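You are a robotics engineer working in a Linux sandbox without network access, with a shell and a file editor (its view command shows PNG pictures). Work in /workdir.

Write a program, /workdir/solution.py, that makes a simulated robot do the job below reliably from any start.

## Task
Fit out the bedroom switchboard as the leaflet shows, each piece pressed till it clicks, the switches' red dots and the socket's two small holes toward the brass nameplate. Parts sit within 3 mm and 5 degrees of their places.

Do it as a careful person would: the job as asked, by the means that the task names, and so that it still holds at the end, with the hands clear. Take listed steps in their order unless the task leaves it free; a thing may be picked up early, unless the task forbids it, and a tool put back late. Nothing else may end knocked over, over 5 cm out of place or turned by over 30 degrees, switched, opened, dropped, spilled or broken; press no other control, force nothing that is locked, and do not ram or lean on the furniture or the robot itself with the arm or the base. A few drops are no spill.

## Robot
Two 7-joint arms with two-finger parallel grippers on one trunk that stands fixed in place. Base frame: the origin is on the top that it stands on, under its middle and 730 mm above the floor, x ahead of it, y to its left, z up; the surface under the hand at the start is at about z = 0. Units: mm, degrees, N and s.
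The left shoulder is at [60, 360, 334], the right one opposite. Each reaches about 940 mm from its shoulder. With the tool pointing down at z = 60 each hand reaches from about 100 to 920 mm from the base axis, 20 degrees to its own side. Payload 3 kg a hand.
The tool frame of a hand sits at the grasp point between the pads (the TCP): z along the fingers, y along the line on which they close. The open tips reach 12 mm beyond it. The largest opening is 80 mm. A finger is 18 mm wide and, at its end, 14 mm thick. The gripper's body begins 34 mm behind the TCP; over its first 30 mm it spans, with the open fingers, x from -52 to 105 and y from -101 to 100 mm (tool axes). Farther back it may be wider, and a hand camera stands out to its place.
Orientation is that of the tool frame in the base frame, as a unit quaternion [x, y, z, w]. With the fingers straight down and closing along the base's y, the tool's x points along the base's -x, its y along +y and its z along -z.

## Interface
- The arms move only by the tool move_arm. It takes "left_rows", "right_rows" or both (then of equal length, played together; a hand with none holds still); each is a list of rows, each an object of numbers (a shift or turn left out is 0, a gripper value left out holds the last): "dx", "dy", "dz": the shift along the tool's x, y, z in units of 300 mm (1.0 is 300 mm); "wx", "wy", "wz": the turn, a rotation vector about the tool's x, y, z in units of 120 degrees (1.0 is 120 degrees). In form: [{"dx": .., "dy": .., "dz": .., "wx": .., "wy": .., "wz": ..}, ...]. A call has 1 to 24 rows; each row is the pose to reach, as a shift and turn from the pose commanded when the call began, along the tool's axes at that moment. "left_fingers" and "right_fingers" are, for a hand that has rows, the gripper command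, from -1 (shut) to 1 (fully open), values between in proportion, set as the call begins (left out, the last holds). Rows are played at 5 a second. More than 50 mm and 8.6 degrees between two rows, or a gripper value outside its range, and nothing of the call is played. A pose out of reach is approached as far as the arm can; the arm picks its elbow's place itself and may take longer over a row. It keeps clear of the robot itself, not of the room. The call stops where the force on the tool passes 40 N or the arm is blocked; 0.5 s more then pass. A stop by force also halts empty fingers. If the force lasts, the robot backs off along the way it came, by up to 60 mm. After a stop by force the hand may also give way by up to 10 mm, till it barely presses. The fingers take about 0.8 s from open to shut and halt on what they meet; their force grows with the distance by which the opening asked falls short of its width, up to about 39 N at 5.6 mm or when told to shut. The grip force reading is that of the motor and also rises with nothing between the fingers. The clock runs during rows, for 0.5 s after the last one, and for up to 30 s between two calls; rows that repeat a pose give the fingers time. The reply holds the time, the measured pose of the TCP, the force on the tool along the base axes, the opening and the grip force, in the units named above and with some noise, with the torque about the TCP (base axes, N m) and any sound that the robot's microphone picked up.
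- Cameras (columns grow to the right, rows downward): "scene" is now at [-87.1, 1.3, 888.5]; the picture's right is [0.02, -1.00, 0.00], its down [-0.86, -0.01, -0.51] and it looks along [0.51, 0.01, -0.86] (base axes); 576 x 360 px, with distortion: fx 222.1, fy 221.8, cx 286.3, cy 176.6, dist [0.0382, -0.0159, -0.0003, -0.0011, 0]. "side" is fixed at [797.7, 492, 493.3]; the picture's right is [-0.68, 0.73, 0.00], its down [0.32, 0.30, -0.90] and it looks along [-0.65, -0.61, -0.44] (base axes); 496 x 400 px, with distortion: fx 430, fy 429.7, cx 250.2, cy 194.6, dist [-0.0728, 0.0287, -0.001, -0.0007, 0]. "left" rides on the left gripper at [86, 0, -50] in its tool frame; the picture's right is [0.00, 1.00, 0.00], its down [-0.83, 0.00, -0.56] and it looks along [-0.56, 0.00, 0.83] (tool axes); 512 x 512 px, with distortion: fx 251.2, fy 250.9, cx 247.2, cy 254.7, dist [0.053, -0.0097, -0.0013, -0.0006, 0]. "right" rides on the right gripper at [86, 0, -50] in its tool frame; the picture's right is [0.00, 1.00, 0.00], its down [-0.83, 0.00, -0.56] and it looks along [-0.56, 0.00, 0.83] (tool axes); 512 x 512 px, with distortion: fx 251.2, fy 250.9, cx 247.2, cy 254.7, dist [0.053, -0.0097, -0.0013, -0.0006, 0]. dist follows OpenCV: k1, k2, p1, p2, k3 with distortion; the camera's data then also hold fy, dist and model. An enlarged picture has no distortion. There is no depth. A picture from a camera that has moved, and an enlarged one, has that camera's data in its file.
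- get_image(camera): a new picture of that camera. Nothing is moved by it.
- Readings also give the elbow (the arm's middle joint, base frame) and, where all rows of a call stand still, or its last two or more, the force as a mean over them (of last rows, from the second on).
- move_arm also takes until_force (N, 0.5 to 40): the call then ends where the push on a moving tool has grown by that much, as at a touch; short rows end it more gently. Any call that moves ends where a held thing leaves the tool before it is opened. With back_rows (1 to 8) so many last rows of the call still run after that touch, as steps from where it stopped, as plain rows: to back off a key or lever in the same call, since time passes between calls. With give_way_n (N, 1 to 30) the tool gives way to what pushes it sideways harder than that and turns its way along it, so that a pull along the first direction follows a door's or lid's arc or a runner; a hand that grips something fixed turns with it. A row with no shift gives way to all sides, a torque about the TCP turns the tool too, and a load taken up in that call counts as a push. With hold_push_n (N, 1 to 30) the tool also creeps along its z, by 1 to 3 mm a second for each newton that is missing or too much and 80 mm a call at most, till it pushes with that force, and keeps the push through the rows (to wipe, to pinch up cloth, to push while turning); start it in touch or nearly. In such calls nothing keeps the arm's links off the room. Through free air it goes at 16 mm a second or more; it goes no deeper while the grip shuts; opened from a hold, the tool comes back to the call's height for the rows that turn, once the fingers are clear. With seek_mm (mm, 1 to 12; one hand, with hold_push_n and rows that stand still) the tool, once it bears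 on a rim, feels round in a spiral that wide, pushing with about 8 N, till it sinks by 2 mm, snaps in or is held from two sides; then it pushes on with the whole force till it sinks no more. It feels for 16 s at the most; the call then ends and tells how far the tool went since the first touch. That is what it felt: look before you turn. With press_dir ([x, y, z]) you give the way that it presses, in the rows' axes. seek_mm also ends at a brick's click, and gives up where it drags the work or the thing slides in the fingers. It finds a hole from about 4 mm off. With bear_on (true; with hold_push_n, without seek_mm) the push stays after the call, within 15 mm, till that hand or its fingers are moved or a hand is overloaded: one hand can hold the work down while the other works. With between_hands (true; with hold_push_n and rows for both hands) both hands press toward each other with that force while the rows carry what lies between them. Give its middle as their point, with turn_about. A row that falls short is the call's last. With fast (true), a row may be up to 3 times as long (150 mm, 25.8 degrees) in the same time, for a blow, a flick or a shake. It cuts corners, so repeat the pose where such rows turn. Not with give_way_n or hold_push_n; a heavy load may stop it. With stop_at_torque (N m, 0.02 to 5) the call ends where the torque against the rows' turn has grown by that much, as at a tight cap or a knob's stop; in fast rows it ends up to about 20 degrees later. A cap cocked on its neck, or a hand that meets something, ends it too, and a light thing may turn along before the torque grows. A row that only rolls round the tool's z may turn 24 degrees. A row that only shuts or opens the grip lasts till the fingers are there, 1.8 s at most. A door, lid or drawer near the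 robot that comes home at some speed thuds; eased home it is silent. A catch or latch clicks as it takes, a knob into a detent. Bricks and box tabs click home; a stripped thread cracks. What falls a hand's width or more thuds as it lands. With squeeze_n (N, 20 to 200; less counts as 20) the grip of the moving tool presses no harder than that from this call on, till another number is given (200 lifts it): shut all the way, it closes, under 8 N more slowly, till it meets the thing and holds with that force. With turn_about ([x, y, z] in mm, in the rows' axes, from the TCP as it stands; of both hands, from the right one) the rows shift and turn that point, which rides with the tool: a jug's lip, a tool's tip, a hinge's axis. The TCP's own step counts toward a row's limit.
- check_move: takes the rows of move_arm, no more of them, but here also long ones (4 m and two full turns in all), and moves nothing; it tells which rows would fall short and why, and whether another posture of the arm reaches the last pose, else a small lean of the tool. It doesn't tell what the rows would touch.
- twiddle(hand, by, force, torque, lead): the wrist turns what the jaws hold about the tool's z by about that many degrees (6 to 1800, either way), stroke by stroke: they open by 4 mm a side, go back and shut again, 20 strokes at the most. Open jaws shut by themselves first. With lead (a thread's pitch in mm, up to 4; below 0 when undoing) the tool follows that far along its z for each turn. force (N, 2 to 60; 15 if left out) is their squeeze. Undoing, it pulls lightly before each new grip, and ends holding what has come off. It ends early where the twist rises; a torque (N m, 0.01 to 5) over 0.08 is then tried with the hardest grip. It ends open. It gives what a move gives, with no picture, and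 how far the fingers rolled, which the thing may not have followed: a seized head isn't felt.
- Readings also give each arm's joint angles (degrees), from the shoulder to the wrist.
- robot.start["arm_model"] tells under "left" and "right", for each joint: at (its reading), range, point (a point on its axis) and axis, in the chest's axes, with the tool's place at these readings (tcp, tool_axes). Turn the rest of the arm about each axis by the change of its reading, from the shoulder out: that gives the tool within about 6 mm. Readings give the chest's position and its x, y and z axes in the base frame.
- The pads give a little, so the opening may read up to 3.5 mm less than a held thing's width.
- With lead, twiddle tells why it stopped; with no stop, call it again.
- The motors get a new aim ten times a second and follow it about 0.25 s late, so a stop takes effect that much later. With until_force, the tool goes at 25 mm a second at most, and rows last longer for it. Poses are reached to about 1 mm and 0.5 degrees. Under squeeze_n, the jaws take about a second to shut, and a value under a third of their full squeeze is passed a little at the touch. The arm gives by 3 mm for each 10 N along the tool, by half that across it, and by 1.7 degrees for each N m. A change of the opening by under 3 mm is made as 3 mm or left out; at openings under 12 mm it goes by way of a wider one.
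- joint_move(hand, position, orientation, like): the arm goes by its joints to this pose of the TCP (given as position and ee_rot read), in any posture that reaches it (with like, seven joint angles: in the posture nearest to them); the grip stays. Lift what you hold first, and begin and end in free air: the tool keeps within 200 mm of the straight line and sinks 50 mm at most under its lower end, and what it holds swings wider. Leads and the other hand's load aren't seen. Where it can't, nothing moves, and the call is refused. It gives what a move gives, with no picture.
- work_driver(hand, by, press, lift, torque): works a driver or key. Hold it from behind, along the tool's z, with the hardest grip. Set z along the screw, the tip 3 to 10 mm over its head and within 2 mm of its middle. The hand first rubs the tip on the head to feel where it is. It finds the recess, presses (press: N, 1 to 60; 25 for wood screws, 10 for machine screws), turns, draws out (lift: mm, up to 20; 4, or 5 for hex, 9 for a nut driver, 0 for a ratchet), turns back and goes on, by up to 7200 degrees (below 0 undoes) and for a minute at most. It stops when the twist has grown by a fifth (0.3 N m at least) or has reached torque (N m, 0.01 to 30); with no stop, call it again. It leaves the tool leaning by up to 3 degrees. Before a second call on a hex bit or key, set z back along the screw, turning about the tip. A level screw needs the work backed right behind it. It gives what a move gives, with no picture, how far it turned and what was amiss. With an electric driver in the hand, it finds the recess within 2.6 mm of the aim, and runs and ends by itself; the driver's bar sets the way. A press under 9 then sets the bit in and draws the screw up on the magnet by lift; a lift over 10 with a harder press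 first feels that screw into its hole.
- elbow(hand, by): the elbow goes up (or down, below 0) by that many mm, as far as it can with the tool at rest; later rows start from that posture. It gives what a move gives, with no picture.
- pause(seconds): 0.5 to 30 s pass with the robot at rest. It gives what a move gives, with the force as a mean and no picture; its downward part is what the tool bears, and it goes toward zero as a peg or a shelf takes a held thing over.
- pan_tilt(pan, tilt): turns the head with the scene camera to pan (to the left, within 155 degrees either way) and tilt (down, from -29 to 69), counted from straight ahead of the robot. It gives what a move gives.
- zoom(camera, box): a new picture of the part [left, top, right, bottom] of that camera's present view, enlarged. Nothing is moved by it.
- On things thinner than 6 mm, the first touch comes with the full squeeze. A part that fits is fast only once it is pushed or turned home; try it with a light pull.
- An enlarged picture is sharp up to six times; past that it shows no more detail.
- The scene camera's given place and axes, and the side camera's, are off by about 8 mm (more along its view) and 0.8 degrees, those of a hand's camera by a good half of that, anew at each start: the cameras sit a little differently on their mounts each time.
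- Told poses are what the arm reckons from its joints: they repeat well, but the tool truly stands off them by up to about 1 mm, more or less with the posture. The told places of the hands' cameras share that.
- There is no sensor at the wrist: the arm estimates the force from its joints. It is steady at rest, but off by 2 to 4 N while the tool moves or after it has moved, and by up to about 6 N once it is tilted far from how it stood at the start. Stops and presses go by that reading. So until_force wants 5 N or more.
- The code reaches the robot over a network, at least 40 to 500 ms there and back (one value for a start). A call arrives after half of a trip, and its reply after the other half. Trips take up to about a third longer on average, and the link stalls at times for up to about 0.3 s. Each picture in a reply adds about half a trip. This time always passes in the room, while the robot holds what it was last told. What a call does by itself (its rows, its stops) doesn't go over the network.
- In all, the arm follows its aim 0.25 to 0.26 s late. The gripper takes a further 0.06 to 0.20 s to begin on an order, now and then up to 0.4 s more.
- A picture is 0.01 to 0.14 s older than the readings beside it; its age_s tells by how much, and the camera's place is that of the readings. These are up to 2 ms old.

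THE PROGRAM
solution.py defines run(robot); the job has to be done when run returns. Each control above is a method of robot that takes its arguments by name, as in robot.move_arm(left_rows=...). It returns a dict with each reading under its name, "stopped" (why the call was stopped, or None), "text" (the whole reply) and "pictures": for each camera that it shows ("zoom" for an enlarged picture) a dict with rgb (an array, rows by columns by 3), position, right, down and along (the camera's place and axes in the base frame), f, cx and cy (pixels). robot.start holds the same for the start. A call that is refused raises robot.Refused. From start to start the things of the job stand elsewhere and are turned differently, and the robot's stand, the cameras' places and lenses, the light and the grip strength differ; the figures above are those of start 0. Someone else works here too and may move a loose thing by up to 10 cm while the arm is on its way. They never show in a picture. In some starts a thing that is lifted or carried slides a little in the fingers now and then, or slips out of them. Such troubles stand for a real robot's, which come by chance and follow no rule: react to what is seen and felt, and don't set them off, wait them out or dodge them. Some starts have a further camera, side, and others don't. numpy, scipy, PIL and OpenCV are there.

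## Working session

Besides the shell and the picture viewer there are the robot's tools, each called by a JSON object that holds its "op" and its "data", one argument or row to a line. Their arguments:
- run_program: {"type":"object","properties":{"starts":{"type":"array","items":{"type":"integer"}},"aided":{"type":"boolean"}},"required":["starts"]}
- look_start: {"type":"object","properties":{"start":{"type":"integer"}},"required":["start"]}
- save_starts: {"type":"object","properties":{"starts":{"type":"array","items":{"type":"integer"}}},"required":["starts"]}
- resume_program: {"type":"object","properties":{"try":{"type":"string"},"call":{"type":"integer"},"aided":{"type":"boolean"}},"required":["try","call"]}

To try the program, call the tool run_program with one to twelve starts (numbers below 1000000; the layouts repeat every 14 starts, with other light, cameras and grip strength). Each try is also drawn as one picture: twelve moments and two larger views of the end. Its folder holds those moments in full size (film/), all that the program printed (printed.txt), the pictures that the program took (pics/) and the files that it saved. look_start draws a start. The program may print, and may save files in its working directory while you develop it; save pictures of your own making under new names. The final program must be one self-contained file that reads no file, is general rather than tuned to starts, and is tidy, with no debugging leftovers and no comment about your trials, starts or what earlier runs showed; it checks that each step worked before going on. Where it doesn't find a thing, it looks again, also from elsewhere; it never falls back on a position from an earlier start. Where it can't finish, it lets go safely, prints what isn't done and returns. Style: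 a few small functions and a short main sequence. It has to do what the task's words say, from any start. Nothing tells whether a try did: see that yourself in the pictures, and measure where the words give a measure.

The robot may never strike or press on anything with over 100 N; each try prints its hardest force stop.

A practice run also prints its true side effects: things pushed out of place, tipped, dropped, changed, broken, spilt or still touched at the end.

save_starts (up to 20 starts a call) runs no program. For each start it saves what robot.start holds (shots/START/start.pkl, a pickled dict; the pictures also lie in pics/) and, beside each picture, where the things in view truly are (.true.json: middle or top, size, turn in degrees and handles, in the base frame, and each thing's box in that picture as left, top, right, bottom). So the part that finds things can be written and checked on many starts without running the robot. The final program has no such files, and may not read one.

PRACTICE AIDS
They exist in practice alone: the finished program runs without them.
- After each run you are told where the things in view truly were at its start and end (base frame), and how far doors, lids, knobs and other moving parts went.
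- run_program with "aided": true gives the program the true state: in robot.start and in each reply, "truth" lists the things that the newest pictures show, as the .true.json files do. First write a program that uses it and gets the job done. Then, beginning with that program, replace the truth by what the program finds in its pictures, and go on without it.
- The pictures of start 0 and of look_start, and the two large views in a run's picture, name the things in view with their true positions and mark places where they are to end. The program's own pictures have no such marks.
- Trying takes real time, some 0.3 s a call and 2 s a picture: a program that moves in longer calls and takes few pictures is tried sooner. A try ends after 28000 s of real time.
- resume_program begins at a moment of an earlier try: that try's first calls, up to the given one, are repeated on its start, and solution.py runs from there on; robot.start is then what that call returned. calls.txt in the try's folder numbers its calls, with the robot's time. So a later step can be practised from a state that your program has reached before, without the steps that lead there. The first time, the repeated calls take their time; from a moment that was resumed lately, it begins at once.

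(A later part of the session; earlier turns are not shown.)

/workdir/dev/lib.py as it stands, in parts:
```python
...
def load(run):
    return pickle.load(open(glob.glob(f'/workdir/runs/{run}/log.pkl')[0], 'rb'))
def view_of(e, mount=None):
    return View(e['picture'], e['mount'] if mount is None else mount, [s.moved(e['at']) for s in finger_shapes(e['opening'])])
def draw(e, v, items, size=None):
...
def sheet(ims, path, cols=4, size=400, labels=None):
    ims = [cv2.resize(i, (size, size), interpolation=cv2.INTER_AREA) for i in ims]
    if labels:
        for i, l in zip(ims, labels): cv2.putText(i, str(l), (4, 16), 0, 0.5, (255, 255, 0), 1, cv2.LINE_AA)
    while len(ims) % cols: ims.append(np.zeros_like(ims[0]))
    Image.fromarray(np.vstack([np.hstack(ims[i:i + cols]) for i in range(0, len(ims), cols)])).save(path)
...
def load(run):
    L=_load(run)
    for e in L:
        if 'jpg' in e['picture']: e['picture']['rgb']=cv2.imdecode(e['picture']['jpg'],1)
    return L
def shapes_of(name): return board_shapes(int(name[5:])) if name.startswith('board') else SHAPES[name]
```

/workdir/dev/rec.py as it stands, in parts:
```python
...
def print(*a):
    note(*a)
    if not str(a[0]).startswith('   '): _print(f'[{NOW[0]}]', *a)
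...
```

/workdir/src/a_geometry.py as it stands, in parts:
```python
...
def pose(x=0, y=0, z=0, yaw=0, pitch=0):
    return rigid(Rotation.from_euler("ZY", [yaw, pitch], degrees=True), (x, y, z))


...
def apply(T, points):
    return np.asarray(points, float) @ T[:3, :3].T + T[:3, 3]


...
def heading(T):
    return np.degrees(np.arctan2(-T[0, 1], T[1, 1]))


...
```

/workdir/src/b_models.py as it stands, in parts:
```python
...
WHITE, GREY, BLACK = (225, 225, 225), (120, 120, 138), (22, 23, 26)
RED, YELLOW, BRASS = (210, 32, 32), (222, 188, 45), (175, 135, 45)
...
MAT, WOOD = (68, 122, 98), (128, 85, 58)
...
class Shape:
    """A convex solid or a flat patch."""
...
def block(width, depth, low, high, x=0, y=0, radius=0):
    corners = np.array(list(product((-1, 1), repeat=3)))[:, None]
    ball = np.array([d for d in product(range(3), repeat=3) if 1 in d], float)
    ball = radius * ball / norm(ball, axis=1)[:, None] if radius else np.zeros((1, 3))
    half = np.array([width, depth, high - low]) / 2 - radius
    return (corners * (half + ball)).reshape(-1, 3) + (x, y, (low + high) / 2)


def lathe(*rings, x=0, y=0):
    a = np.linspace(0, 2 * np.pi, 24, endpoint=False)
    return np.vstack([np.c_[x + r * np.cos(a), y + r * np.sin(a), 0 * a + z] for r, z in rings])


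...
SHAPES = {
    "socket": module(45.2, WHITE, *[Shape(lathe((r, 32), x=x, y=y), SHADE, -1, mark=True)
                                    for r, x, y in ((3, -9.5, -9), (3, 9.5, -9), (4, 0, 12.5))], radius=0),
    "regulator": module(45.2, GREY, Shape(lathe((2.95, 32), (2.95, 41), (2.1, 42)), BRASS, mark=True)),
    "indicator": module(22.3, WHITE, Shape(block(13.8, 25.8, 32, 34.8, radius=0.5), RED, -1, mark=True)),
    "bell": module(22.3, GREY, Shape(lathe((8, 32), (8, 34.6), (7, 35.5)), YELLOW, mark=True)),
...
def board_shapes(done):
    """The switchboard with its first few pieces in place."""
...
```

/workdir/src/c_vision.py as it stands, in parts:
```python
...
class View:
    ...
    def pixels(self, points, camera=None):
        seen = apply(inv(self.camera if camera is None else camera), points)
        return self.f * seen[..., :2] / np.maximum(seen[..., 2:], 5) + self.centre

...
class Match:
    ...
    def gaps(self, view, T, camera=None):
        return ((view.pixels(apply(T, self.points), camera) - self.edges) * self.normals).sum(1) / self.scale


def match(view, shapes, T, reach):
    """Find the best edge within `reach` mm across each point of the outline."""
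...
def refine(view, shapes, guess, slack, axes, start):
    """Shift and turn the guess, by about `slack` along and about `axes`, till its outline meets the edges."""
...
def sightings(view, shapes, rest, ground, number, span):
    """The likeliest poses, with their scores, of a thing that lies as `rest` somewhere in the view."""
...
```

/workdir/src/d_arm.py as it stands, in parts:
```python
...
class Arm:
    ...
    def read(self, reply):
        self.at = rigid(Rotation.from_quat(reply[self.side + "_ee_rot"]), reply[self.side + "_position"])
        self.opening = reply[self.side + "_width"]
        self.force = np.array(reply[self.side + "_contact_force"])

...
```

{"op": "run_program", "data": {
  "starts": [0],
  "aided": true
}}

```text
start 0: the program ran to its end; ended at 623 s after 306 calls; force stops 0; side effects: none; picture: runs/009_start0/film.png
truly, at the start (base frame, mm): empty switchboard middle [210.0, -84.0, 26.0], turned -91.0 degrees; indicator module middle [380.0, 245.0, 26.0], turned -90.0 degrees; bell module middle [210.0, 205.0, 26.0], turned -90.0 degrees; socket module middle [295.0, 255.0, 24.0], turned -90.0 degrees; regulator module middle [295.0, 155.0, 29.0], turned -90.0 degrees; switch module middle [210.0, 275.0, 27.0], turned -90.0 degrees; switch module middle [210.0, 135.0, 27.0], turned 90.0 degrees; switch module middle [380.0, 165.0, 27.0], turned -90.0 degrees; cover frame middle [306.0, -314.0, 21.0], turned 4.0 degrees; fan knob middle [253.0, -414.0, 17.0], turned -86.0 degrees; night light middle [398.0, -403.0, 45.0], turned -86.0 degrees; switchboard leaflet middle [557.0, -19.0, 133.0], turned -89.0 degrees; cover board middle [309.0, -359.0, 13.0], turned -86.0 degrees; module board middle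 [295.0, 205.0, 4.0], turned -90.0 degrees
truly, at the end (base frame, mm): empty switchboard middle [209.0, -83.0, 26.0], turned -91.0 degrees; indicator module middle [210.0, 9.0, 50.0], turned -91.0 degrees; bell module middle [209.0, -106.0, 50.0], turned 89.0 degrees; socket module middle [210.0, -48.0, 48.0], turned -91.0 degrees; regulator module middle [208.0, -163.0, 53.0], turned -91.0 degrees; switch module middle [210.0, 275.0, 27.0], turned -90.0 degrees; switch module middle [210.0, -83.0, 51.0], turned -91.0 degrees; switch module middle [210.0, -14.0, 51.0], turned -91.0 degrees; cover frame middle [306.0, -314.0, 21.0], turned 4.0 degrees; fan knob middle [253.0, -414.0, 17.0], turned -86.0 degrees; night light middle [398.0, -403.0, 45.0], turned -86.0 degrees; cover board middle [309.0, -359.0, 13.0], turned -86.0 degrees
[244] Setback: the switch would not go in.
[305] ^^^^^^^^^^^^^^^^^^^^^^^^^^^^^^^^^^^^
  File "solution.py", line 470, in travel
    if not self.play(sum(legs, []) + [T], opening) or not near(self.at, T, 5, 3):
           ~~~~~~~~~^^^^^^^^^^^^^^^^^^^^^^^^^^^^^^
  File "solution.py", line 423, in play
    reply = self.robot.move_arm(**{self.side + "_rows": rows}, **options)
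  File "solution.py", line 973, in call
    out = getattr(s.r, name)(**k); NOW[0] += 1; NOW[1] = out.get('time', NOW[1])
    return self._answer()
           ~~~~~~~~~~~~^^
Refused: row 12 steps farther than a row can; nothing moved

[305] views 98 sim 622s real 1192s cpu 119s
```

```bash
cd /workdir && cut -c1-200 runs/009_start0/trace.txt | grep -v "^\[[0-9]* t[0-9]*\]    press" | head -150
```

```text
[6 t8]   v1 run/find_board board0 sure 0.97 moved [ 0.2  0.  -0.3 -0.1 -0.2  0. ] at [217.5 -83.5  -4.6] -90.5
[6 t8]   v1 run/find_board board0 sure 0.80 moved [ 0.2  0.  -0.3 -0.1 -0.1  0. ] at [217.4 -83.5  -4.6] 89.5
[9 t22]   v2 run/calibrate board0 sure 0.99 moved [-3.3  0.6  1.6  0.   0.2  0.2] at [214.2 -82.9   1.6] -90.3
[11 t25]   v3 run/calibrate board0 sure 1.00 moved [-4.3  3.1  1.8  0.2  0.1  0. ] at [211.  -79.9   1.8] -90.3
[13 t28]   v4 run/calibrate board0 sure 1.00 moved [-0.2  0.3  0.6  0.3  0.2 -0.1] at [209.8 -85.7   0.6] -89.8
[15 t32]   v5 run/calibrate board0 sure 0.99 moved [ 0.2  0.4  0.3  0.1  0.3 -0. ] at [210.  -85.7   0.3] -89.8
[19 t47]   v6 run/calibrate board0 sure 1.00 moved [ 7.   2.  -4.6 -0.  -0.3 -0.3] at [216.8 -83.6  -4.6] -90.4
[21 t50]   v7 run/calibrate board0 sure 0.97 moved [-1.4 -2.6  1.2 -0.   0.  -0.1] at [212.7 -86.    1.2] -90.5
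[23 t54]   v8 run/calibrate board0 sure 1.00 moved [-0.3  0.4 -0.  -0.1  0.1 -0. ] at [210.4 -82.8  -0. ] -90.7
[25 t57]   v9 run/calibrate board0 sure 1.00 moved [-0.  -0.3  0.4 -0.1  0.2  0. ] at [210.7 -82.4   0.4] -91.4
[29 t66]   v11 survey/find_board board0 sure 0.98 moved [ 0.1  0.2 -0.  -0.   0.   0. ] at [209.6 -82.    0.6] -91.4
[29 t66]   v11 survey/find_board board0 sure 0.80 moved [ 0.1  0.2 -0.  -0.   0.   0. ] at [209.6 -82.    0.6] 88.6
[61 t150] MOVE socket [294.8 256.    9.2] right w45 yaw -1 lean -0 -> seat -1
[63 t159]   v32 run/pick socket sure 1.00 moved [ 0.5 -2.  -1.4 -0.  -0.1  1.4] at [295.2 254.    7.8] -89.5
[63 t159]   v32 run/pick socket sure 0.20 moved [ 0.2 -2.  -1.1 -0.   0.2  1.4] at [295.  254.    8.1] 0.5
[63 t159]   v32 run/pick socket sure 0.37 moved [ 0.6  8.3 -1.7 -0.  -0.2  1.5] at [295.4 264.3   7.5] 90.6
[63 t159]   v32 run/pick socket sure 0.20 moved [ 0.2 -2.  -1.1 -0.   0.2  1.3] at [295.  254.    8.1] -179.6
[65 t164]   v33 run/pick socket sure 1.00 moved [-0.4  0.2 -0.1 -0.1 -0.   0.1] at [294.8 254.2   7.7] -89.4
[65 t164]   v33 run/pick socket sure 0.20 moved [-0.7  0.2  0.1 -0.1  0.2  0.1] at [294.5 254.2   7.9] 0.6
[65 t164]   v33 run/pick socket sure 0.20 moved [-0.5  0.2 -0.1 -0.1 -0.   0.1] at [294.8 254.2   7.8] 90.6
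[65 t164]   v33 run/pick socket sure 0.20 moved [-0.7  0.2  0.1 -0.1  0.2  0.1] at [294.5 254.2   7.9] -179.5
[68 t167]   v34 run/pick socket sure 1.00 moved [-0.3 -0.  -0.1  0.2  0.   0.1] at [295.1 254.1   7.9] -89.5
[70 t171]   v35 insert/line_up socket sure 0.91 moved [ 0.3  0.2  0.4 -0.   0.   0. ] at [210.9 -47.2  89. ] -91.5
[70 t171]   v35 insert/line_up board0 sure 1.00 moved [ 2.8 -0.2 -0.5  0.1 -0.1  1.3] at [210.2 -84.9  -0.4] -90.0
[73 t175]   v36 insert/line_up socket sure 0.91 moved [-0.2 -0.  -0.3  0.   0.  -0. ] at [210.4 -50.1  55.4] -90.0
[73 t175]   v36 insert/line_up board0 sure 0.98 moved [ 0.1  0.4  0.3  0.1 -0.   0. ] at [210.6 -85.   -0.1] -90.0
[77 t181]     stopped: stopped in row 9 (right hand): the force on the tool changed by as much as was asked; the commanded pose now lies on the row's line, as far along as t | heard: None [211.6, -50.
[78 t183]     stopped:  | heard: snap [210.8, -50.3, 65.0] [-0.5, -4.6, 23.0] 44.3
[81 t187] MOVE regulator [293.3 155.4   7.4] left w45 yaw -91 lean 7 -> seat -90
[84 t198]   v37 run/pick regulator sure 0.98 moved [2.1 0.2 0.7 0.  0.  0.1] at [295.4 155.5   8.2] 89.2
[84 t198]   v37 run/pick regulator sure 0.79 moved [ 2.1  0.1  0.7 -0.1 -0.   0.1] at [295.4 155.5   8.1] 179.2
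[86 t202]   v38 run/pick regulator sure 1.00 moved [ 0.   0.3  0.1 -0.   0.1 -0.1] at [295.5 155.8   8.3] 89.1
[86 t202]   v38 run/pick regulator sure 0.81 moved [ 0.   0.1  0.  -0.2  0.1 -0.1] at [295.5 155.7   8.2] 179.1
[89 t205]   v39 run/pick regulator sure 0.98 moved [ 0.3 -2.3  0.1  0.   0.   1.2] at [293.1 156.1   8.2] 87.9
[91 t209]   v40 insert/line_up regulator sure 0.95 moved [ 0.8 -0.1  0.1 -0.  -0.4  0. ] at [ 207.9 -165.    87.8] 90.0
[91 t209]   v40 insert/line_up board1 sure 0.98 moved [ 1.5  1.3  0.1 -0.  -0.  -1.3] at [211.1 -83.5   0. ] -91.3
[94 t213]   v41 insert/line_up regulator sure 0.95 moved [ 0.   0.2 -0.4 -0.  -0.1  0. ] at [ 206.7 -163.6   54. ] 88.5
[94 t213]   v41 insert/line_up board1 sure 1.00 moved [ 0.2 -0.1  0.   0.  -0.  -0.1] at [211.3 -83.4   0.1] -91.4
[98 t220]     stopped: stopped in row 9 (left hand): the force on the tool changed by as much as was asked; the commanded pose now lies on the row's line, as far along as th | heard: None [208.8, -165
[102 t224]     stopped:  | heard: snap [209.1, -165.9, 66.5] [-3.7, 8.8, 22.8] 44.3
[105 t229] MOVE indicator [379.9 244.4   7.4] left w45 yaw -91 lean -0 -> seat -91
[107 t233]   v42 run/pick indicator sure 1.00 moved [ 0.5  1.1  0.8 -0.  -0.  -0.1] at [380.3 245.5   8.1] 89.1
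[109 t236]   v43 run/pick indicator sure 0.97 moved [-0.2  0.1  0.3  0.1 -0.   0. ] at [380.2 245.6   8.4] 89.1
[112 t240]   v44 run/pick indicator sure 0.98 moved [-0.2  1.4  0.2 -0.1  0.1  0.9] at [381.7 245.4   8.3] 88.2
[114 t244]   v45 insert/line_up indicator sure 0.98 moved [ 0.1  0.4 -0.1 -0.1 -0.1  0. ] at [213.8   8.5  91.1] 88.3
[114 t244]   v45 insert/line_up board2 sure 0.92 moved [-0.8  2.9  0.4  0.  -0.   0.1] at [208.5 -84.1   0.4] -91.3
[117 t248]   v46 insert/line_up indicator sure 0.91 moved [-0.  -0.1 -0.1  0.1  0.2  0. ] at [211.    8.1  57.3] 88.3
[117 t248]   v46 insert/line_up board2 sure 0.94 moved [-0.1  0.1 -0.1  0.  -0.  -0. ] at [208.4 -84.2   0.3] -91.3
[121 t254]     stopped: stopped in row 9 (left hand): the force on the tool changed by as much as was asked; the commanded pose now lies on the row's line, as far along as th | heard: None [210.5, 8.8
[123 t257]     stopped:  | heard: snap [210.5, 8.5, 69.3] [-2.5, 4.7, 10.4] 44.3
[126 t261] MOVE bell [208.6 206.8   6.4] right w45 yaw 89 lean -0 -> [345. -60.   0.] -1
[131 t275]   v47 run/pick bell sure 1.00 moved [ 1.3 -3.   1.5  0.  -0.   1.3] at [209.9 203.8   8. ] 90.4
[133 t279]   v48 run/pick bell sure 1.00 moved [ 0.  -0.4  0.3  0.1 -0.   0.1] at [209.9 203.3   8.3] 90.5
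[136 t283]   v49 run/pick bell sure 0.98 moved [ 0.   0.3 -0.1  0.  -0.   0. ] at [209.6 203.3   8.3] 90.4
[138 t289]   v50 run/set_down bell sure 0.98 moved [-1.1  0.4  0.2 -0.  -0.1  0. ] at [345.3 -60.7  18.2] -1.2
[140 t292]     stopped: stopped in row 5 (right hand): the force on the tool changed by as much as was asked; the commanded pose now lies on the row's line, as far along as t | heard: None [342.2, -60
[142 t296] MOVE bell [345. -60.   0.] left w45 yaw -1 lean -0 -> seat -91
[145 t306]   v51 run/pick bell sure 1.00 moved [-0.3  0.6  0.2  0.  -0.1 -1.6] at [344.7 -59.4   0.2] -2.9
[147 t310]   v52 run/pick bell sure 1.00 moved [ 0.2 -0.2  0.2  0.   0.  -0. ] at [344.9 -59.6   0.4] -2.9
[150 t313]   v53 run/pick bell sure 0.96 moved [ 0.  -0.1 -0.1 -0.1  0.   0.3] at [344.8 -59.6   0.5] -3.2
[152 t319]   v54 insert/line_up bell sure 0.98 moved [ 1.  -0.1  0.3  0.  -0.2  0. ] at [ 206.3 -106.1   89.8] -91.4
[152 t319]   v54 insert/line_up board3 sure 0.99 moved [-0.2  1.9 -0.3 -0.   0.   0. ] at [210.3 -84.    0. ] -91.3
[155 t322]   v55 insert/line_up bell sure 0.94 moved [ 0.1 -0.1 -0.4  0.1  0.  -0. ] at [ 208.5 -106.5   56. ] -91.4
[155 t322]   v55 insert/line_up board3 sure 1.00 moved [-0.2  0.   0.3 -0.  -0.   0. ] at [210.3 -83.9   0.3] -91.3
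[159 t328]     stopped: stopped in row 6 (left hand): the force on the tool changed by as much as was asked; the commanded pose now lies on the row's line, as far along as th | heard: None [209.8, -10
[162 t331]   v56 insert/line_up bell sure 0.90 moved [-0.5 -0.1 -0.1  0.  -0.1  0. ] at [ 209.6 -106.9   56.7] -91.5
[162 t331]   v56 insert/line_up board3 sure 0.99 moved [-0.1 -0.5 -0.1 -0.  -0.  -0. ] at [209.8 -83.8   0.2] -91.3
[166 t337]     stopped: stopped in row 9 (left hand): the force on the tool changed by as much as was asked; the commanded pose now lies on the row's line, as far along as th | heard: None [209.5, -10
[168 t340]     stopped:  | heard: snap [209.5, -106.7, 68.1] [-1.2, 3.7, 13.6] 44.3
[171 t344] MOVE switch [378.4 164.5   8.3] left w45 yaw -91 lean 0 -> seat -91
[173 t348]   v57 run/pick switch sure 0.99 moved [ 1.9  1.2  0.2 -0.1 -0.  -0. ] at [380.4 165.6   8.4] -90.9
[173 t348]   v57 run/pick switch sure 0.30 moved [ 1.8 -5.8  0.4 -0.   0.  -0.1] at [380.3 158.7   8.6] 89.1
[175 t352]   v58 run/pick switch sure 0.94 moved [ 0.1  0.1 -0.  -0.1 -0.1 -0. ] at [380.4 165.8   8.4] -90.9
[175 t352]   v58 run/pick switch sure 0.41 moved [ 0.1  0.1 -0.1 -0.  -0.  -0.1] at [380.4 165.7   8.4] 89.1
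[178 t355]   v59 run/pick switch sure 0.95 moved [-0.1  1.1 -0.2 -0.1 -0.   0.8] at [381.6 165.6   8.6] -91.8
[180 t359]   v60 insert/line_up switch sure 0.89 moved [ 0.2 -0.2  0.2  0.1 -0.3 -0. ] at [210.9 -14.7  90.1] -91.7
[180 t359]   v60 insert/line_up board4 sure 0.86 moved [-0.1 -1.3  0.  -0.1 -0.  -0. ] at [208.4 -83.6   0.3] -91.3
[183 t363]   v61 insert/line_up switch sure 0.76 moved [-0.   0.2 -0.1 -0.   0.1  0. ] at [210.1 -14.1  56.5] -91.7
[183 t363]   v61 insert/line_up switch sure 0.76 moved [ 1.8  0.3 -1.5  0.1 -9.8 -0.1] at [210.  -18.   58.3] -91.6
[183 t363]   v61 insert/line_up board4 sure 0.94 moved [ 0.3  0.3  0.  -0.1 -0.1 -0. ] at [208.5 -83.9   0.4] -91.3
[187 t370]     stopped: stopped in row 8 (left hand): the force on the tool changed by as much as was asked; the commanded pose now lies on the row's line, as far along as th | heard: None [210.2, -14
[188 t372]     stopped:  | heard: snap [210.5, -15.1, 67.4] [-3.2, 6.7, 14.6] 44.3
[191 t377] MOVE switch [207.9 136.9   8.3] right w45 yaw 89 lean 0 -> [345. -60.   0.] -1
[196 t391]   v62 run/pick switch sure 0.92 moved [ 2.2 -3.4 -0.1  0.1 -0.   1.3] at [210.1 133.5   8.2] 90.4
[196 t391]   v62 run/pick switch sure 0.30 moved [-2.7  2.4  1.9 -0.   0.   1.2] at [205.2 139.3  10.3] -89.7
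[198 t395]   v63 run/pick switch sure 0.88 moved [-0.4 -0.2  0.1  0.1  0.   0. ] at [209.7 133.3   8.3] 90.4
[198 t395]   v63 run/pick switch sure 0.42 moved [-0.4 -0.2  0.1  0.1 -0.   0. ] at [209.7 133.3   8.3] -89.6
[201 t398]   v64 run/pick switch sure 0.41 moved [ 0.1 -1.3  0.3  0.2 -0.  -0.5] at [211.  133.3   8.1] 90.9
[201 t398]   v64 run/pick switch sure 0.83 moved [ 0.4  3.   0.1  0.  -0.2 -0.2] at [206.7 133.    8.2] 90.6
[203 t405]   v65 run/set_down switch sure 0.88 moved [-0.7  0.5  0.1 -0.   0.1 -0. ] at [343.5 -60.5  17. ] -0.8
[205 t408]     stopped: stopped in row 3 (right hand): the force on the tool changed by as much as was asked; the commanded pose now lies on the row's line, as far along as t | heard: None [341.4, -60
[207 t412] MOVE switch [345. -60.   0.] left w45 yaw -1 lean -0 -> seat -91
[210 t422]   v66 run/pick switch sure 1.00 moved [-0.7  0.8  0.5  0.  -0.  -0.2] at [344.3 -59.2   0.5] -1.5
[210 t422]   v66 run/pick switch sure 0.30 moved [ 6.2  0.6  0.7  0.   0.  -0.3] at [351.2 -59.4   0.7] 178.4
[212 t426]   v67 run/pick switch sure 0.94 moved [-0.1 -0.1  0.3  0.1 -0.  -0.1] at [344.2 -59.4   0.8] -1.6
[212 t426]   v67 run/pick switch sure 0.41 moved [-0.1 -0.1  0.3  0.  -0.  -0.1] at [344.2 -59.4   0.7] 178.4
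[215 t430]   v68 run/pick switch sure 0.90 moved [ 0.3 -1.   0.3 -0.1 -0.   0.6] at [343.9 -60.3   0.5] -2.2
[217 t435]   v69 insert/line_up switch sure 0.89 moved [ 0.8  0.  -0.1  0.  -0.1 -0. ] at [206.4 -83.8  90.5] -91.4
[217 t435]   v69 insert/line_up board5 sure 0.93 moved [0.4 0.9 0.  0.  0.  0. ] at [209.4 -84.3   0.4] -91.3
[220 t438]   v70 insert/line_up switch sure 0.74 moved [ 0.1  0.4  0.  -0.   0.  -0. ] at [207.9 -84.5  56.6] -91.3
[220 t438]   v70 insert/line_up switch sure 0.86 moved [ 2.   0.4 -0.9  0.1 -8.1 -0.1] at [207.8 -87.7  57.9] -91.2
[220 t438]   v70 insert/line_up board5 sure 1.00 moved [-0.1  0.1 -0.1  0.   0.  -0. ] at [209.5 -84.2   0.3] -91.3
[224 t445]     stopped: stopped in row 3 (left hand): the force on the tool changed by as much as was asked; the commanded pose now lies on the row's line, as far along as th | heard: None [209.0, -85
[227 t447]   v71 insert/line_up switch sure 0.69 moved [ 0.   0.1 -0.3  0.   0.6 -0. ] at [209.2 -82.8  56.7] -91.1
[227 t447]   v71 insert/line_up switch sure 0.73 moved [-1.6  0.   1.  -0.   7.6  0. ] at [209.2 -79.9  55.8] -91.2
[227 t447]   v71 insert/line_up board5 sure 1.00 moved [-1.1 -0.1  0.1 -0.   0.  -0.1] at [209.4 -83.1   0.4] -91.4
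[230 t452]     stopped: stopped in row 3 (left hand): the force on the tool changed by as much as was asked; the commanded pose now lies on the row's line, as far along as th | heard: None [208.4, -84
[233 t454]   v72 insert/line_up switch sure 0.66 moved [ 0.2 -0.2  0.2  0.1  0.4 -0. ] at [209.1 -82.1  56.2] -91.4
[233 t454]   v72 insert/line_up switch sure 0.72 moved [-9.3 -0.4 -2.1 -0.1 23.8  0.1] at [209.1 -78.3  60.8] -91.4
[233 t454]   v72 insert/line_up board5 sure 1.00 moved [-0.5 -0.1 -0.1 -0.   0.  -0.1] at [209.3 -82.6   0.2] -91.4
[237 t460]     stopped: stopped in row 3 (left hand): the force on the tool changed by as much as was asked; the commanded pose now lies on the row's line, as far along as th | heard: None [209.5, -84
[240 t462]   v73 insert/line_up switch sure 0.70 moved [-0.1 -0.2 -0.4  0.   0.4  0. ] at [208.7 -82.   56.1] -91.4
[240 t462]   v73 insert/line_up switch sure 0.74 moved [-10.1  -0.3  -2.3  -0.2  24.    0.1] at [208.8 -78.5  60.4] -91.4
[240 t462]   v73 insert/line_up board5 sure 0.99 moved [-0.2 -0.3  0.1 -0.   0.   0. ] at [209.  -82.4   0.4] -91.4
[244 t468]     stopped: stopped in row 2 (left hand): the force on the tool changed by as much as was asked; the commanded pose now lies on the row's line, as far along as th | heard: None [208.7, -83
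[244 t468] Setback: the switch would not go in.
[246 t473]     stopped: stopped in row 9 (left hand): the force on the tool changed by as much as was asked; the commanded pose now lies on the row's line, as far along as th | heard: None [344.7, -61
[251 t482]   v75 survey/find_board board5 sure 0.18 moved [ 0.2 -0.2  0.2 -0.   0.   0.1] at [312.8 120.5   1.7] 179.1
[251 t482]   v75 survey/find_board board5 sure 0.17 moved [ 0.2 -0.2  0.2 -0.   0.   0.1] at [312.8 120.5   1.7] -0.9
[254 t490]   v77 survey/find_board board5 sure 0.93 moved [ 0.  -0.1 -0.3  0.1  0.1 -0.1] at [206.4 -81.5   1.1] -91.5
[254 t490]   v77 survey/find_board board5 sure 0.58 moved [ 0.1 -0.1  0.3 -0.1  0.2 -0.1] at [206.5 -81.5   1.8] 88.5
[281 t574] MOVE switch [344.7 -58.2   0.7] left w45 yaw -92 lean 0 -> seat -91
[284 t585]   v93 run/pick switch sure 0.99 moved [ 0.4  1.1 -0.1 -0.1 -0.  -0. ] at [345.1 -57.1   0.6] -91.6
[284 t585]   v93 run/pick switch sure 0.30 moved [ 0.5 -5.1  1.1 -0.  -0.   0. ] at [345.2 -63.3   1.8] 88.4
[286 t589]   v94 run/pick switch sure 0.90 moved [ 0.1 -0.  -0.1 -0.1 -0.  -0.1] at [345.2 -57.2   0.5] -91.7
[286 t589]   v94 run/pick switch sure 0.41 moved [ 0.1 -0.1 -0.2 -0.1 -0.  -0.1] at [345.2 -57.2   0.4] 88.3
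[289 t594]   v95 run/pick switch sure 0.90 moved [-0.  -0.   0.1 -0.  -0.1  0. ] at [345.2 -57.2   0.3] -91.7
[291 t597]   v96 insert/line_up switch sure 0.89 moved [ 0.3  0.1 -0.2 -0.  -0.3  0. ] at [206.3 -81.2  90.1] -91.7
[291 t597]   v96 insert/line_up board5 sure 0.91 moved [ 0.6  3.3  0.4 -0.  -0.   0.1] at [209.6 -82.1   0.4] -91.4
[294 t600]   v97 insert/line_up switch sure 0.73 moved [ 0.  -0.2 -0.1  0.   0.1  0. ] at [209.3 -82.4  57. ] -91.3
[294 t600]   v97 insert/line_up switch sure 0.82 moved [ 1.9 -0.2 -1.4  0.1 -8.   0. ] at [209.2 -85.4  58.6] -91.3
[294 t600]   v97 insert/line_up board5 sure 0.99 moved [ 0.  -0.3  0.1 -0.  -0.  -0. ] at [209.4 -82.2   0.5] -91.4
[298 t608]     stopped: stopped in row 9 (left hand): the force on the tool changed by as much as was asked; the commanded pose now lies on the row's line, as far along as th | heard: None [209.7, -82
[300 t610]     stopped:  | heard: snap [209.6, -82.2, 66.8] [-1.5, 2.9, 10.5] 44.3
[303 t615] MOVE switch [210.1 277.    8.5] right w22.3 yaw 179 lean -15 -> [345. -60.   0.] 179
[305 t622] ^^^^^^^^^^^^^^^^^^^^^^^^^^^^^^^^^^^^
  File "solution.py", line 470, in travel
    if not self.play(sum(legs, []) + [T], opening) or not near(self.at, T, 5, 3):
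           ~~~~~~~~~^^^^^^^^^^^^^^^^^^^^^^^^^^^^^^
  File "solution.py", line 423, in play
    reply = self.robot.move_arm(**{self.side + "_rows": rows}, **options)
  File "solution.py", line 973, in call
    out = getattr(s.r, name)(**k); NOW[0] += 1; NOW[1] = out.get('time', NOW[1])
    return self._answer()
           ~~~~~~~~~~~~^^
Refused: row 12 steps farther than a row can; nothing moved
```

View /workdir/runs/009_start0/film.png

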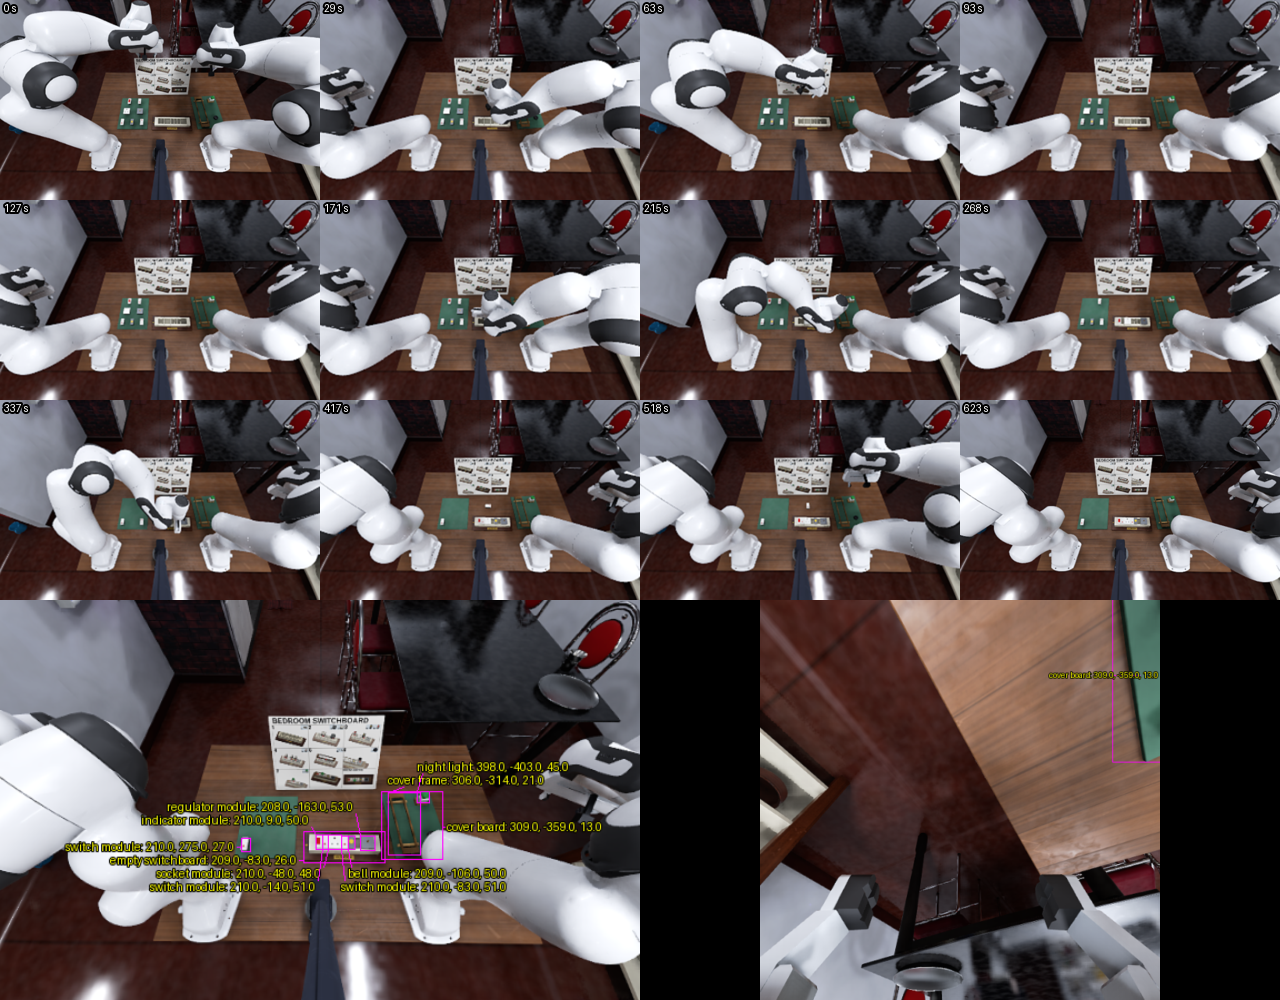

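```bash
cd /workdir && cat > dev/t9.py <<'EOF'
exec(open('/workdir/dev/lib.py').read())
L=load('009_start0'); ims=[];lab=[]
for i in (36,46,55,60,61,70):
    e=L[i]; f=e['fits'][0]; v=view_of(e); sh=shapes_of(f['name'])
    m=match(v,sh,f['T'],1.5); good=(m.weight>0)&(abs(m.gaps(v,f['T']))<max(.5,1.2/m.scale))
    im=cv2.resize(e['picture']['rgb'],None,fx=2,fy=2,interpolation=cv2.INTER_CUBIC)
    for q,g in zip(v.pixels(apply(f['T'],m.points)),good): cv2.circle(im,tuple(np.int32(2*q+1)),2,(255,0,255) if g else (0,0,255),-1)
    ims.append(im[200:900,160:860]); lab.append(f"{i} {f['sure']:.2f}")
sheet(ims,'pics/a.png',3,620,lab)
EOF
python3 dev/t9.py; grep press runs/009_start0/trace.txt | cut -c1-90 | head -24
```

```text
[78 t183]    press 2 0.3 [-0.5 -4.6 23. ] True
[99 t221]    press 2 1.6 [-2.3  3.5  9.6] False
[100 t222]    press 4 1.5 [-2.8  3.  13.6] False
[101 t223]    press 6 1.4 [-3.1  5.3 17.9] False
[102 t224]    press 8 0.2 [-3.7  8.8 22.8] True
[122 t256]    press 2 3.8 [-2.9  5.3 12.5] False
[123 t257]    press 4 0.4 [-2.5  4.7 10.4] True
[167 t339]    press 2 4.1 [-1.9  4.8 16.2] False
[168 t340]    press 4 1.2 [-1.2  3.7 13.6] True
[188 t372]    press 2 1.6 [-3.2  6.7 14.6] True
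[299 t609]    press 2 2.6 [-1.7  3.8 13.2] False
[300 t610]    press 4 0.3 [-1.5  2.9 10.5] True
```

View /workdir/pics/a.png

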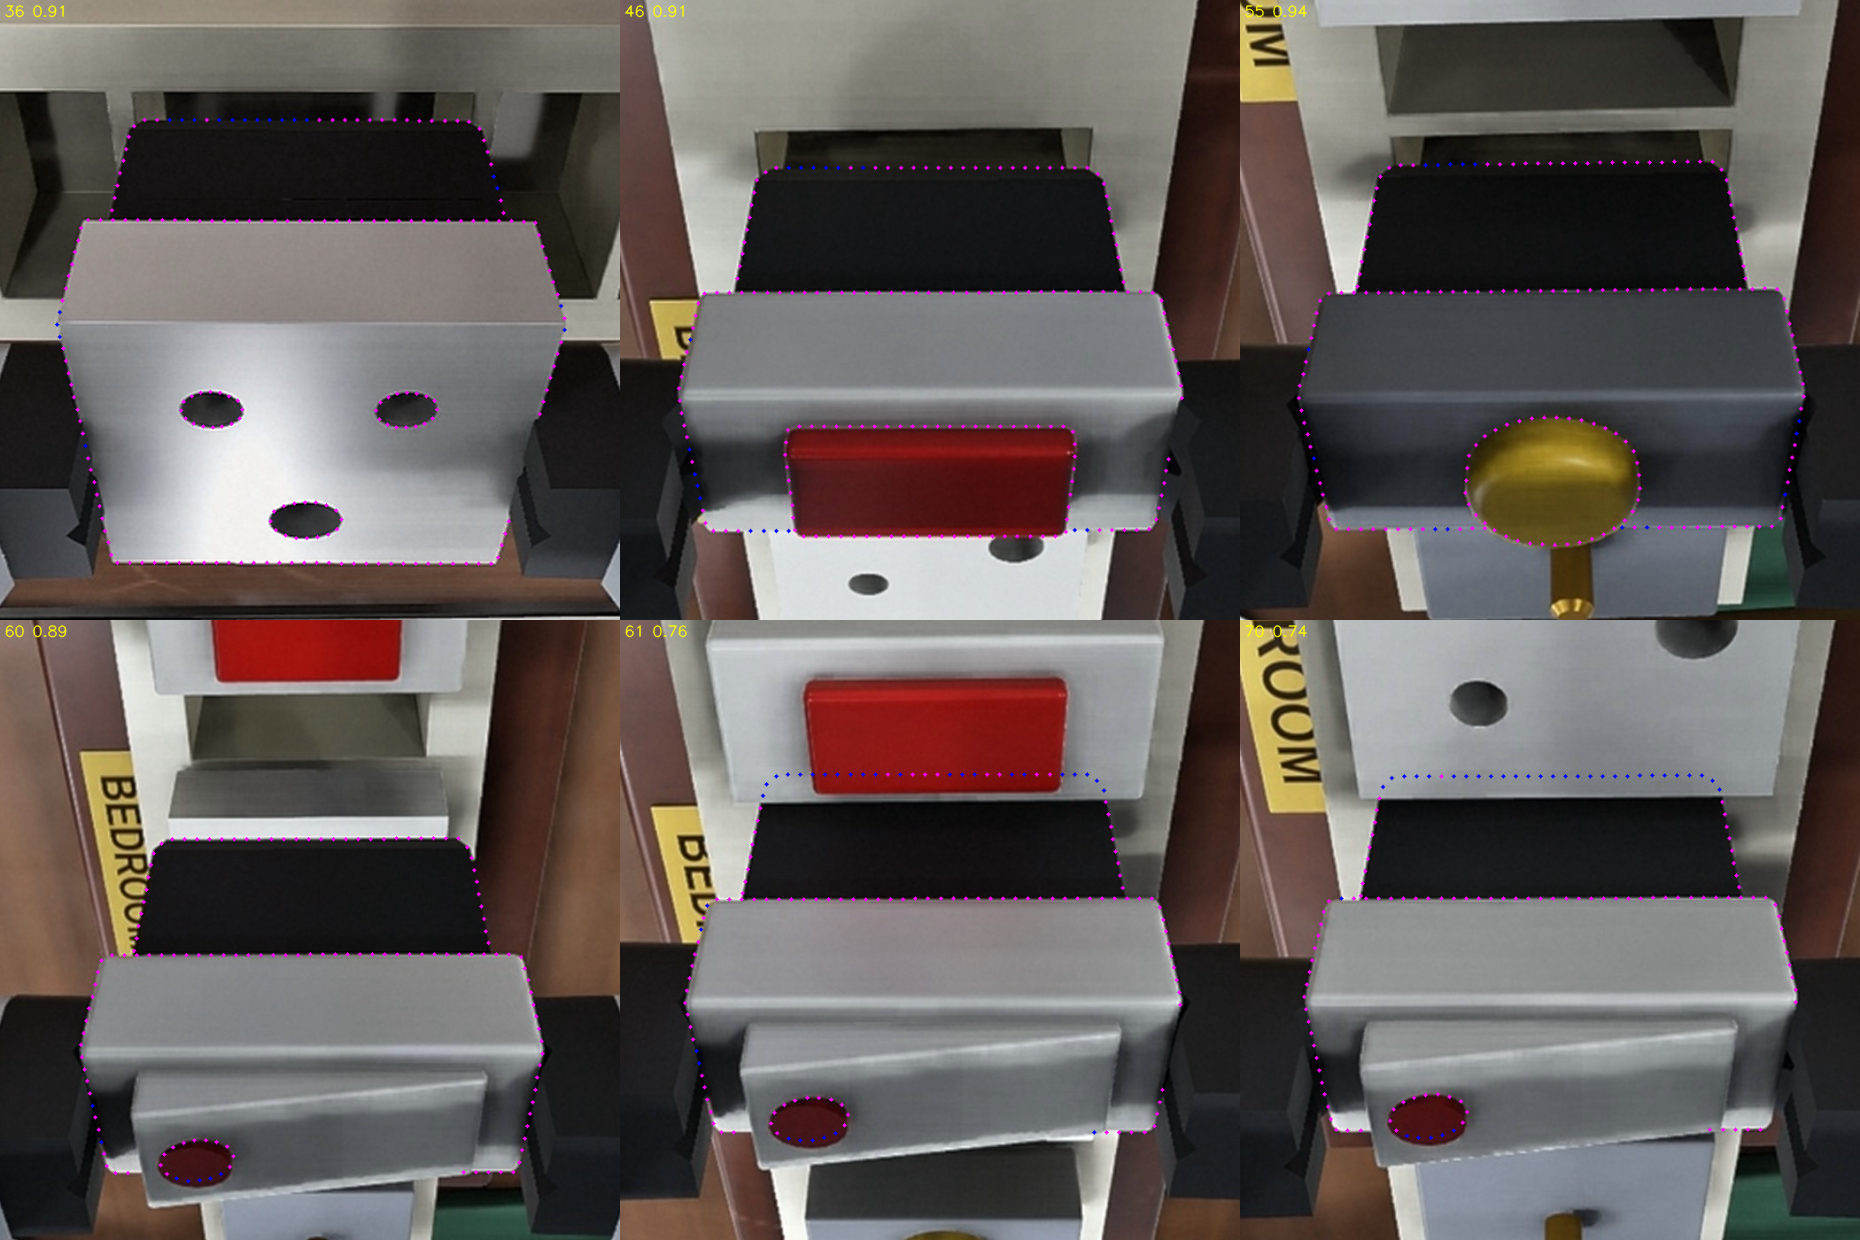

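```bash
cd /workdir && cat > dev/t10.py <<'EOF'
exec(open('/workdir/dev/lib.py').read())
L=load('009_start0')
# refine rocker and dot on close views, pose fixed by body+flange
E=[(view_of(L[i]),max((f for f in L[i]['fits'] if f['name']=='switch'),key=lambda f:f['sure'])['T']) for i in (57,58,59,60,62,63,65,66,67,68,69,93,94,95,96)]
base=SHAPES['switch'][:2]
E=[(v,refine(v,base,T,np.array([1,1,1,.5,.5,.5]),pose(*T[:3,3]),np.zeros(6))) for v,T in E]
def build(p):
    w,y0,y1,z0,z1,dy,dz,r,th=p
    rocker=np.vstack([block(w,0,32,z0,y=y0),block(w,0,32,z1,y=y1)])
    dot=apply(pose(0,dy,dz,90,np.degrees(np.arctan2(z0-z1,y1-y0))),lathe((r,0),(r,-th)))
    return base+[Shape(rocker,WHITE),Shape(dot,RED,-1)]
p=np.array([17,-17,17,36.7,32.6,-11.3,36.7,3.55,.8])
def cost(p):
    sh=build(p); c=[]
    for v,T in E:
        m=match(v,sh,T,1.2); k=(m.owner>=2)&(m.weight>0); c.append(np.minimum(m.gaps(v,T)[k]**2,.25).mean())
    return np.mean(c)
best=cost(p)
for step in (.4,.2,.1):
    for it in range(3):
        for k in range(9):
            for d in (step,-step):
                q=p.copy(); q[k]+=d
                if q[8]<.05 or q[4]<32.05: continue
                c=cost(q)
                if c<best: best,p=c,q
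    print(p,best**.5)
ims=[draw(L[i],v,[(build(p),T)]) for i,(v,T) in zip((57,58,59,60,62,63,65,66),E)]
e=L[74]; v=view_of(e)
for span in (180,360): print([(round(float(s),2),T[:2,3].round(),round(heading(T))) for s,T in sightings(v,board_shapes(5),pose(),WOOD,4,span)])
ims=ims[:7]+[e['picture']['rgb']]
sheet(ims,'pics/a.png',4,480)
EOF
python3 dev/t10.py
```

```text
[ 17.8  -17.    17.    36.3   33.   -11.3   37.1    3.55   0.8 ] 0.2292113638370246
[ 18.   -17.    16.8   36.3   33.   -11.3   37.1    3.55   0.6 ] 0.22442844620501898
[ 18.1  -16.9   16.9   36.4   32.9  -11.4   37.1    3.55   0.7 ] 0.2193803018737615
[(0.49, array([279., 121.]), 0), (0.48, array([317., 122.]), 176), (0.45, array([364., 215.]), 88), (0.43, array([206., -80.]), 88)]
[(0.7, array([209., -81.]), -92), (0.49, array([279., 121.]), 0), (0.49, array([317., 122.]), 180), (0.45, array([359., 214.]), -92)]
```

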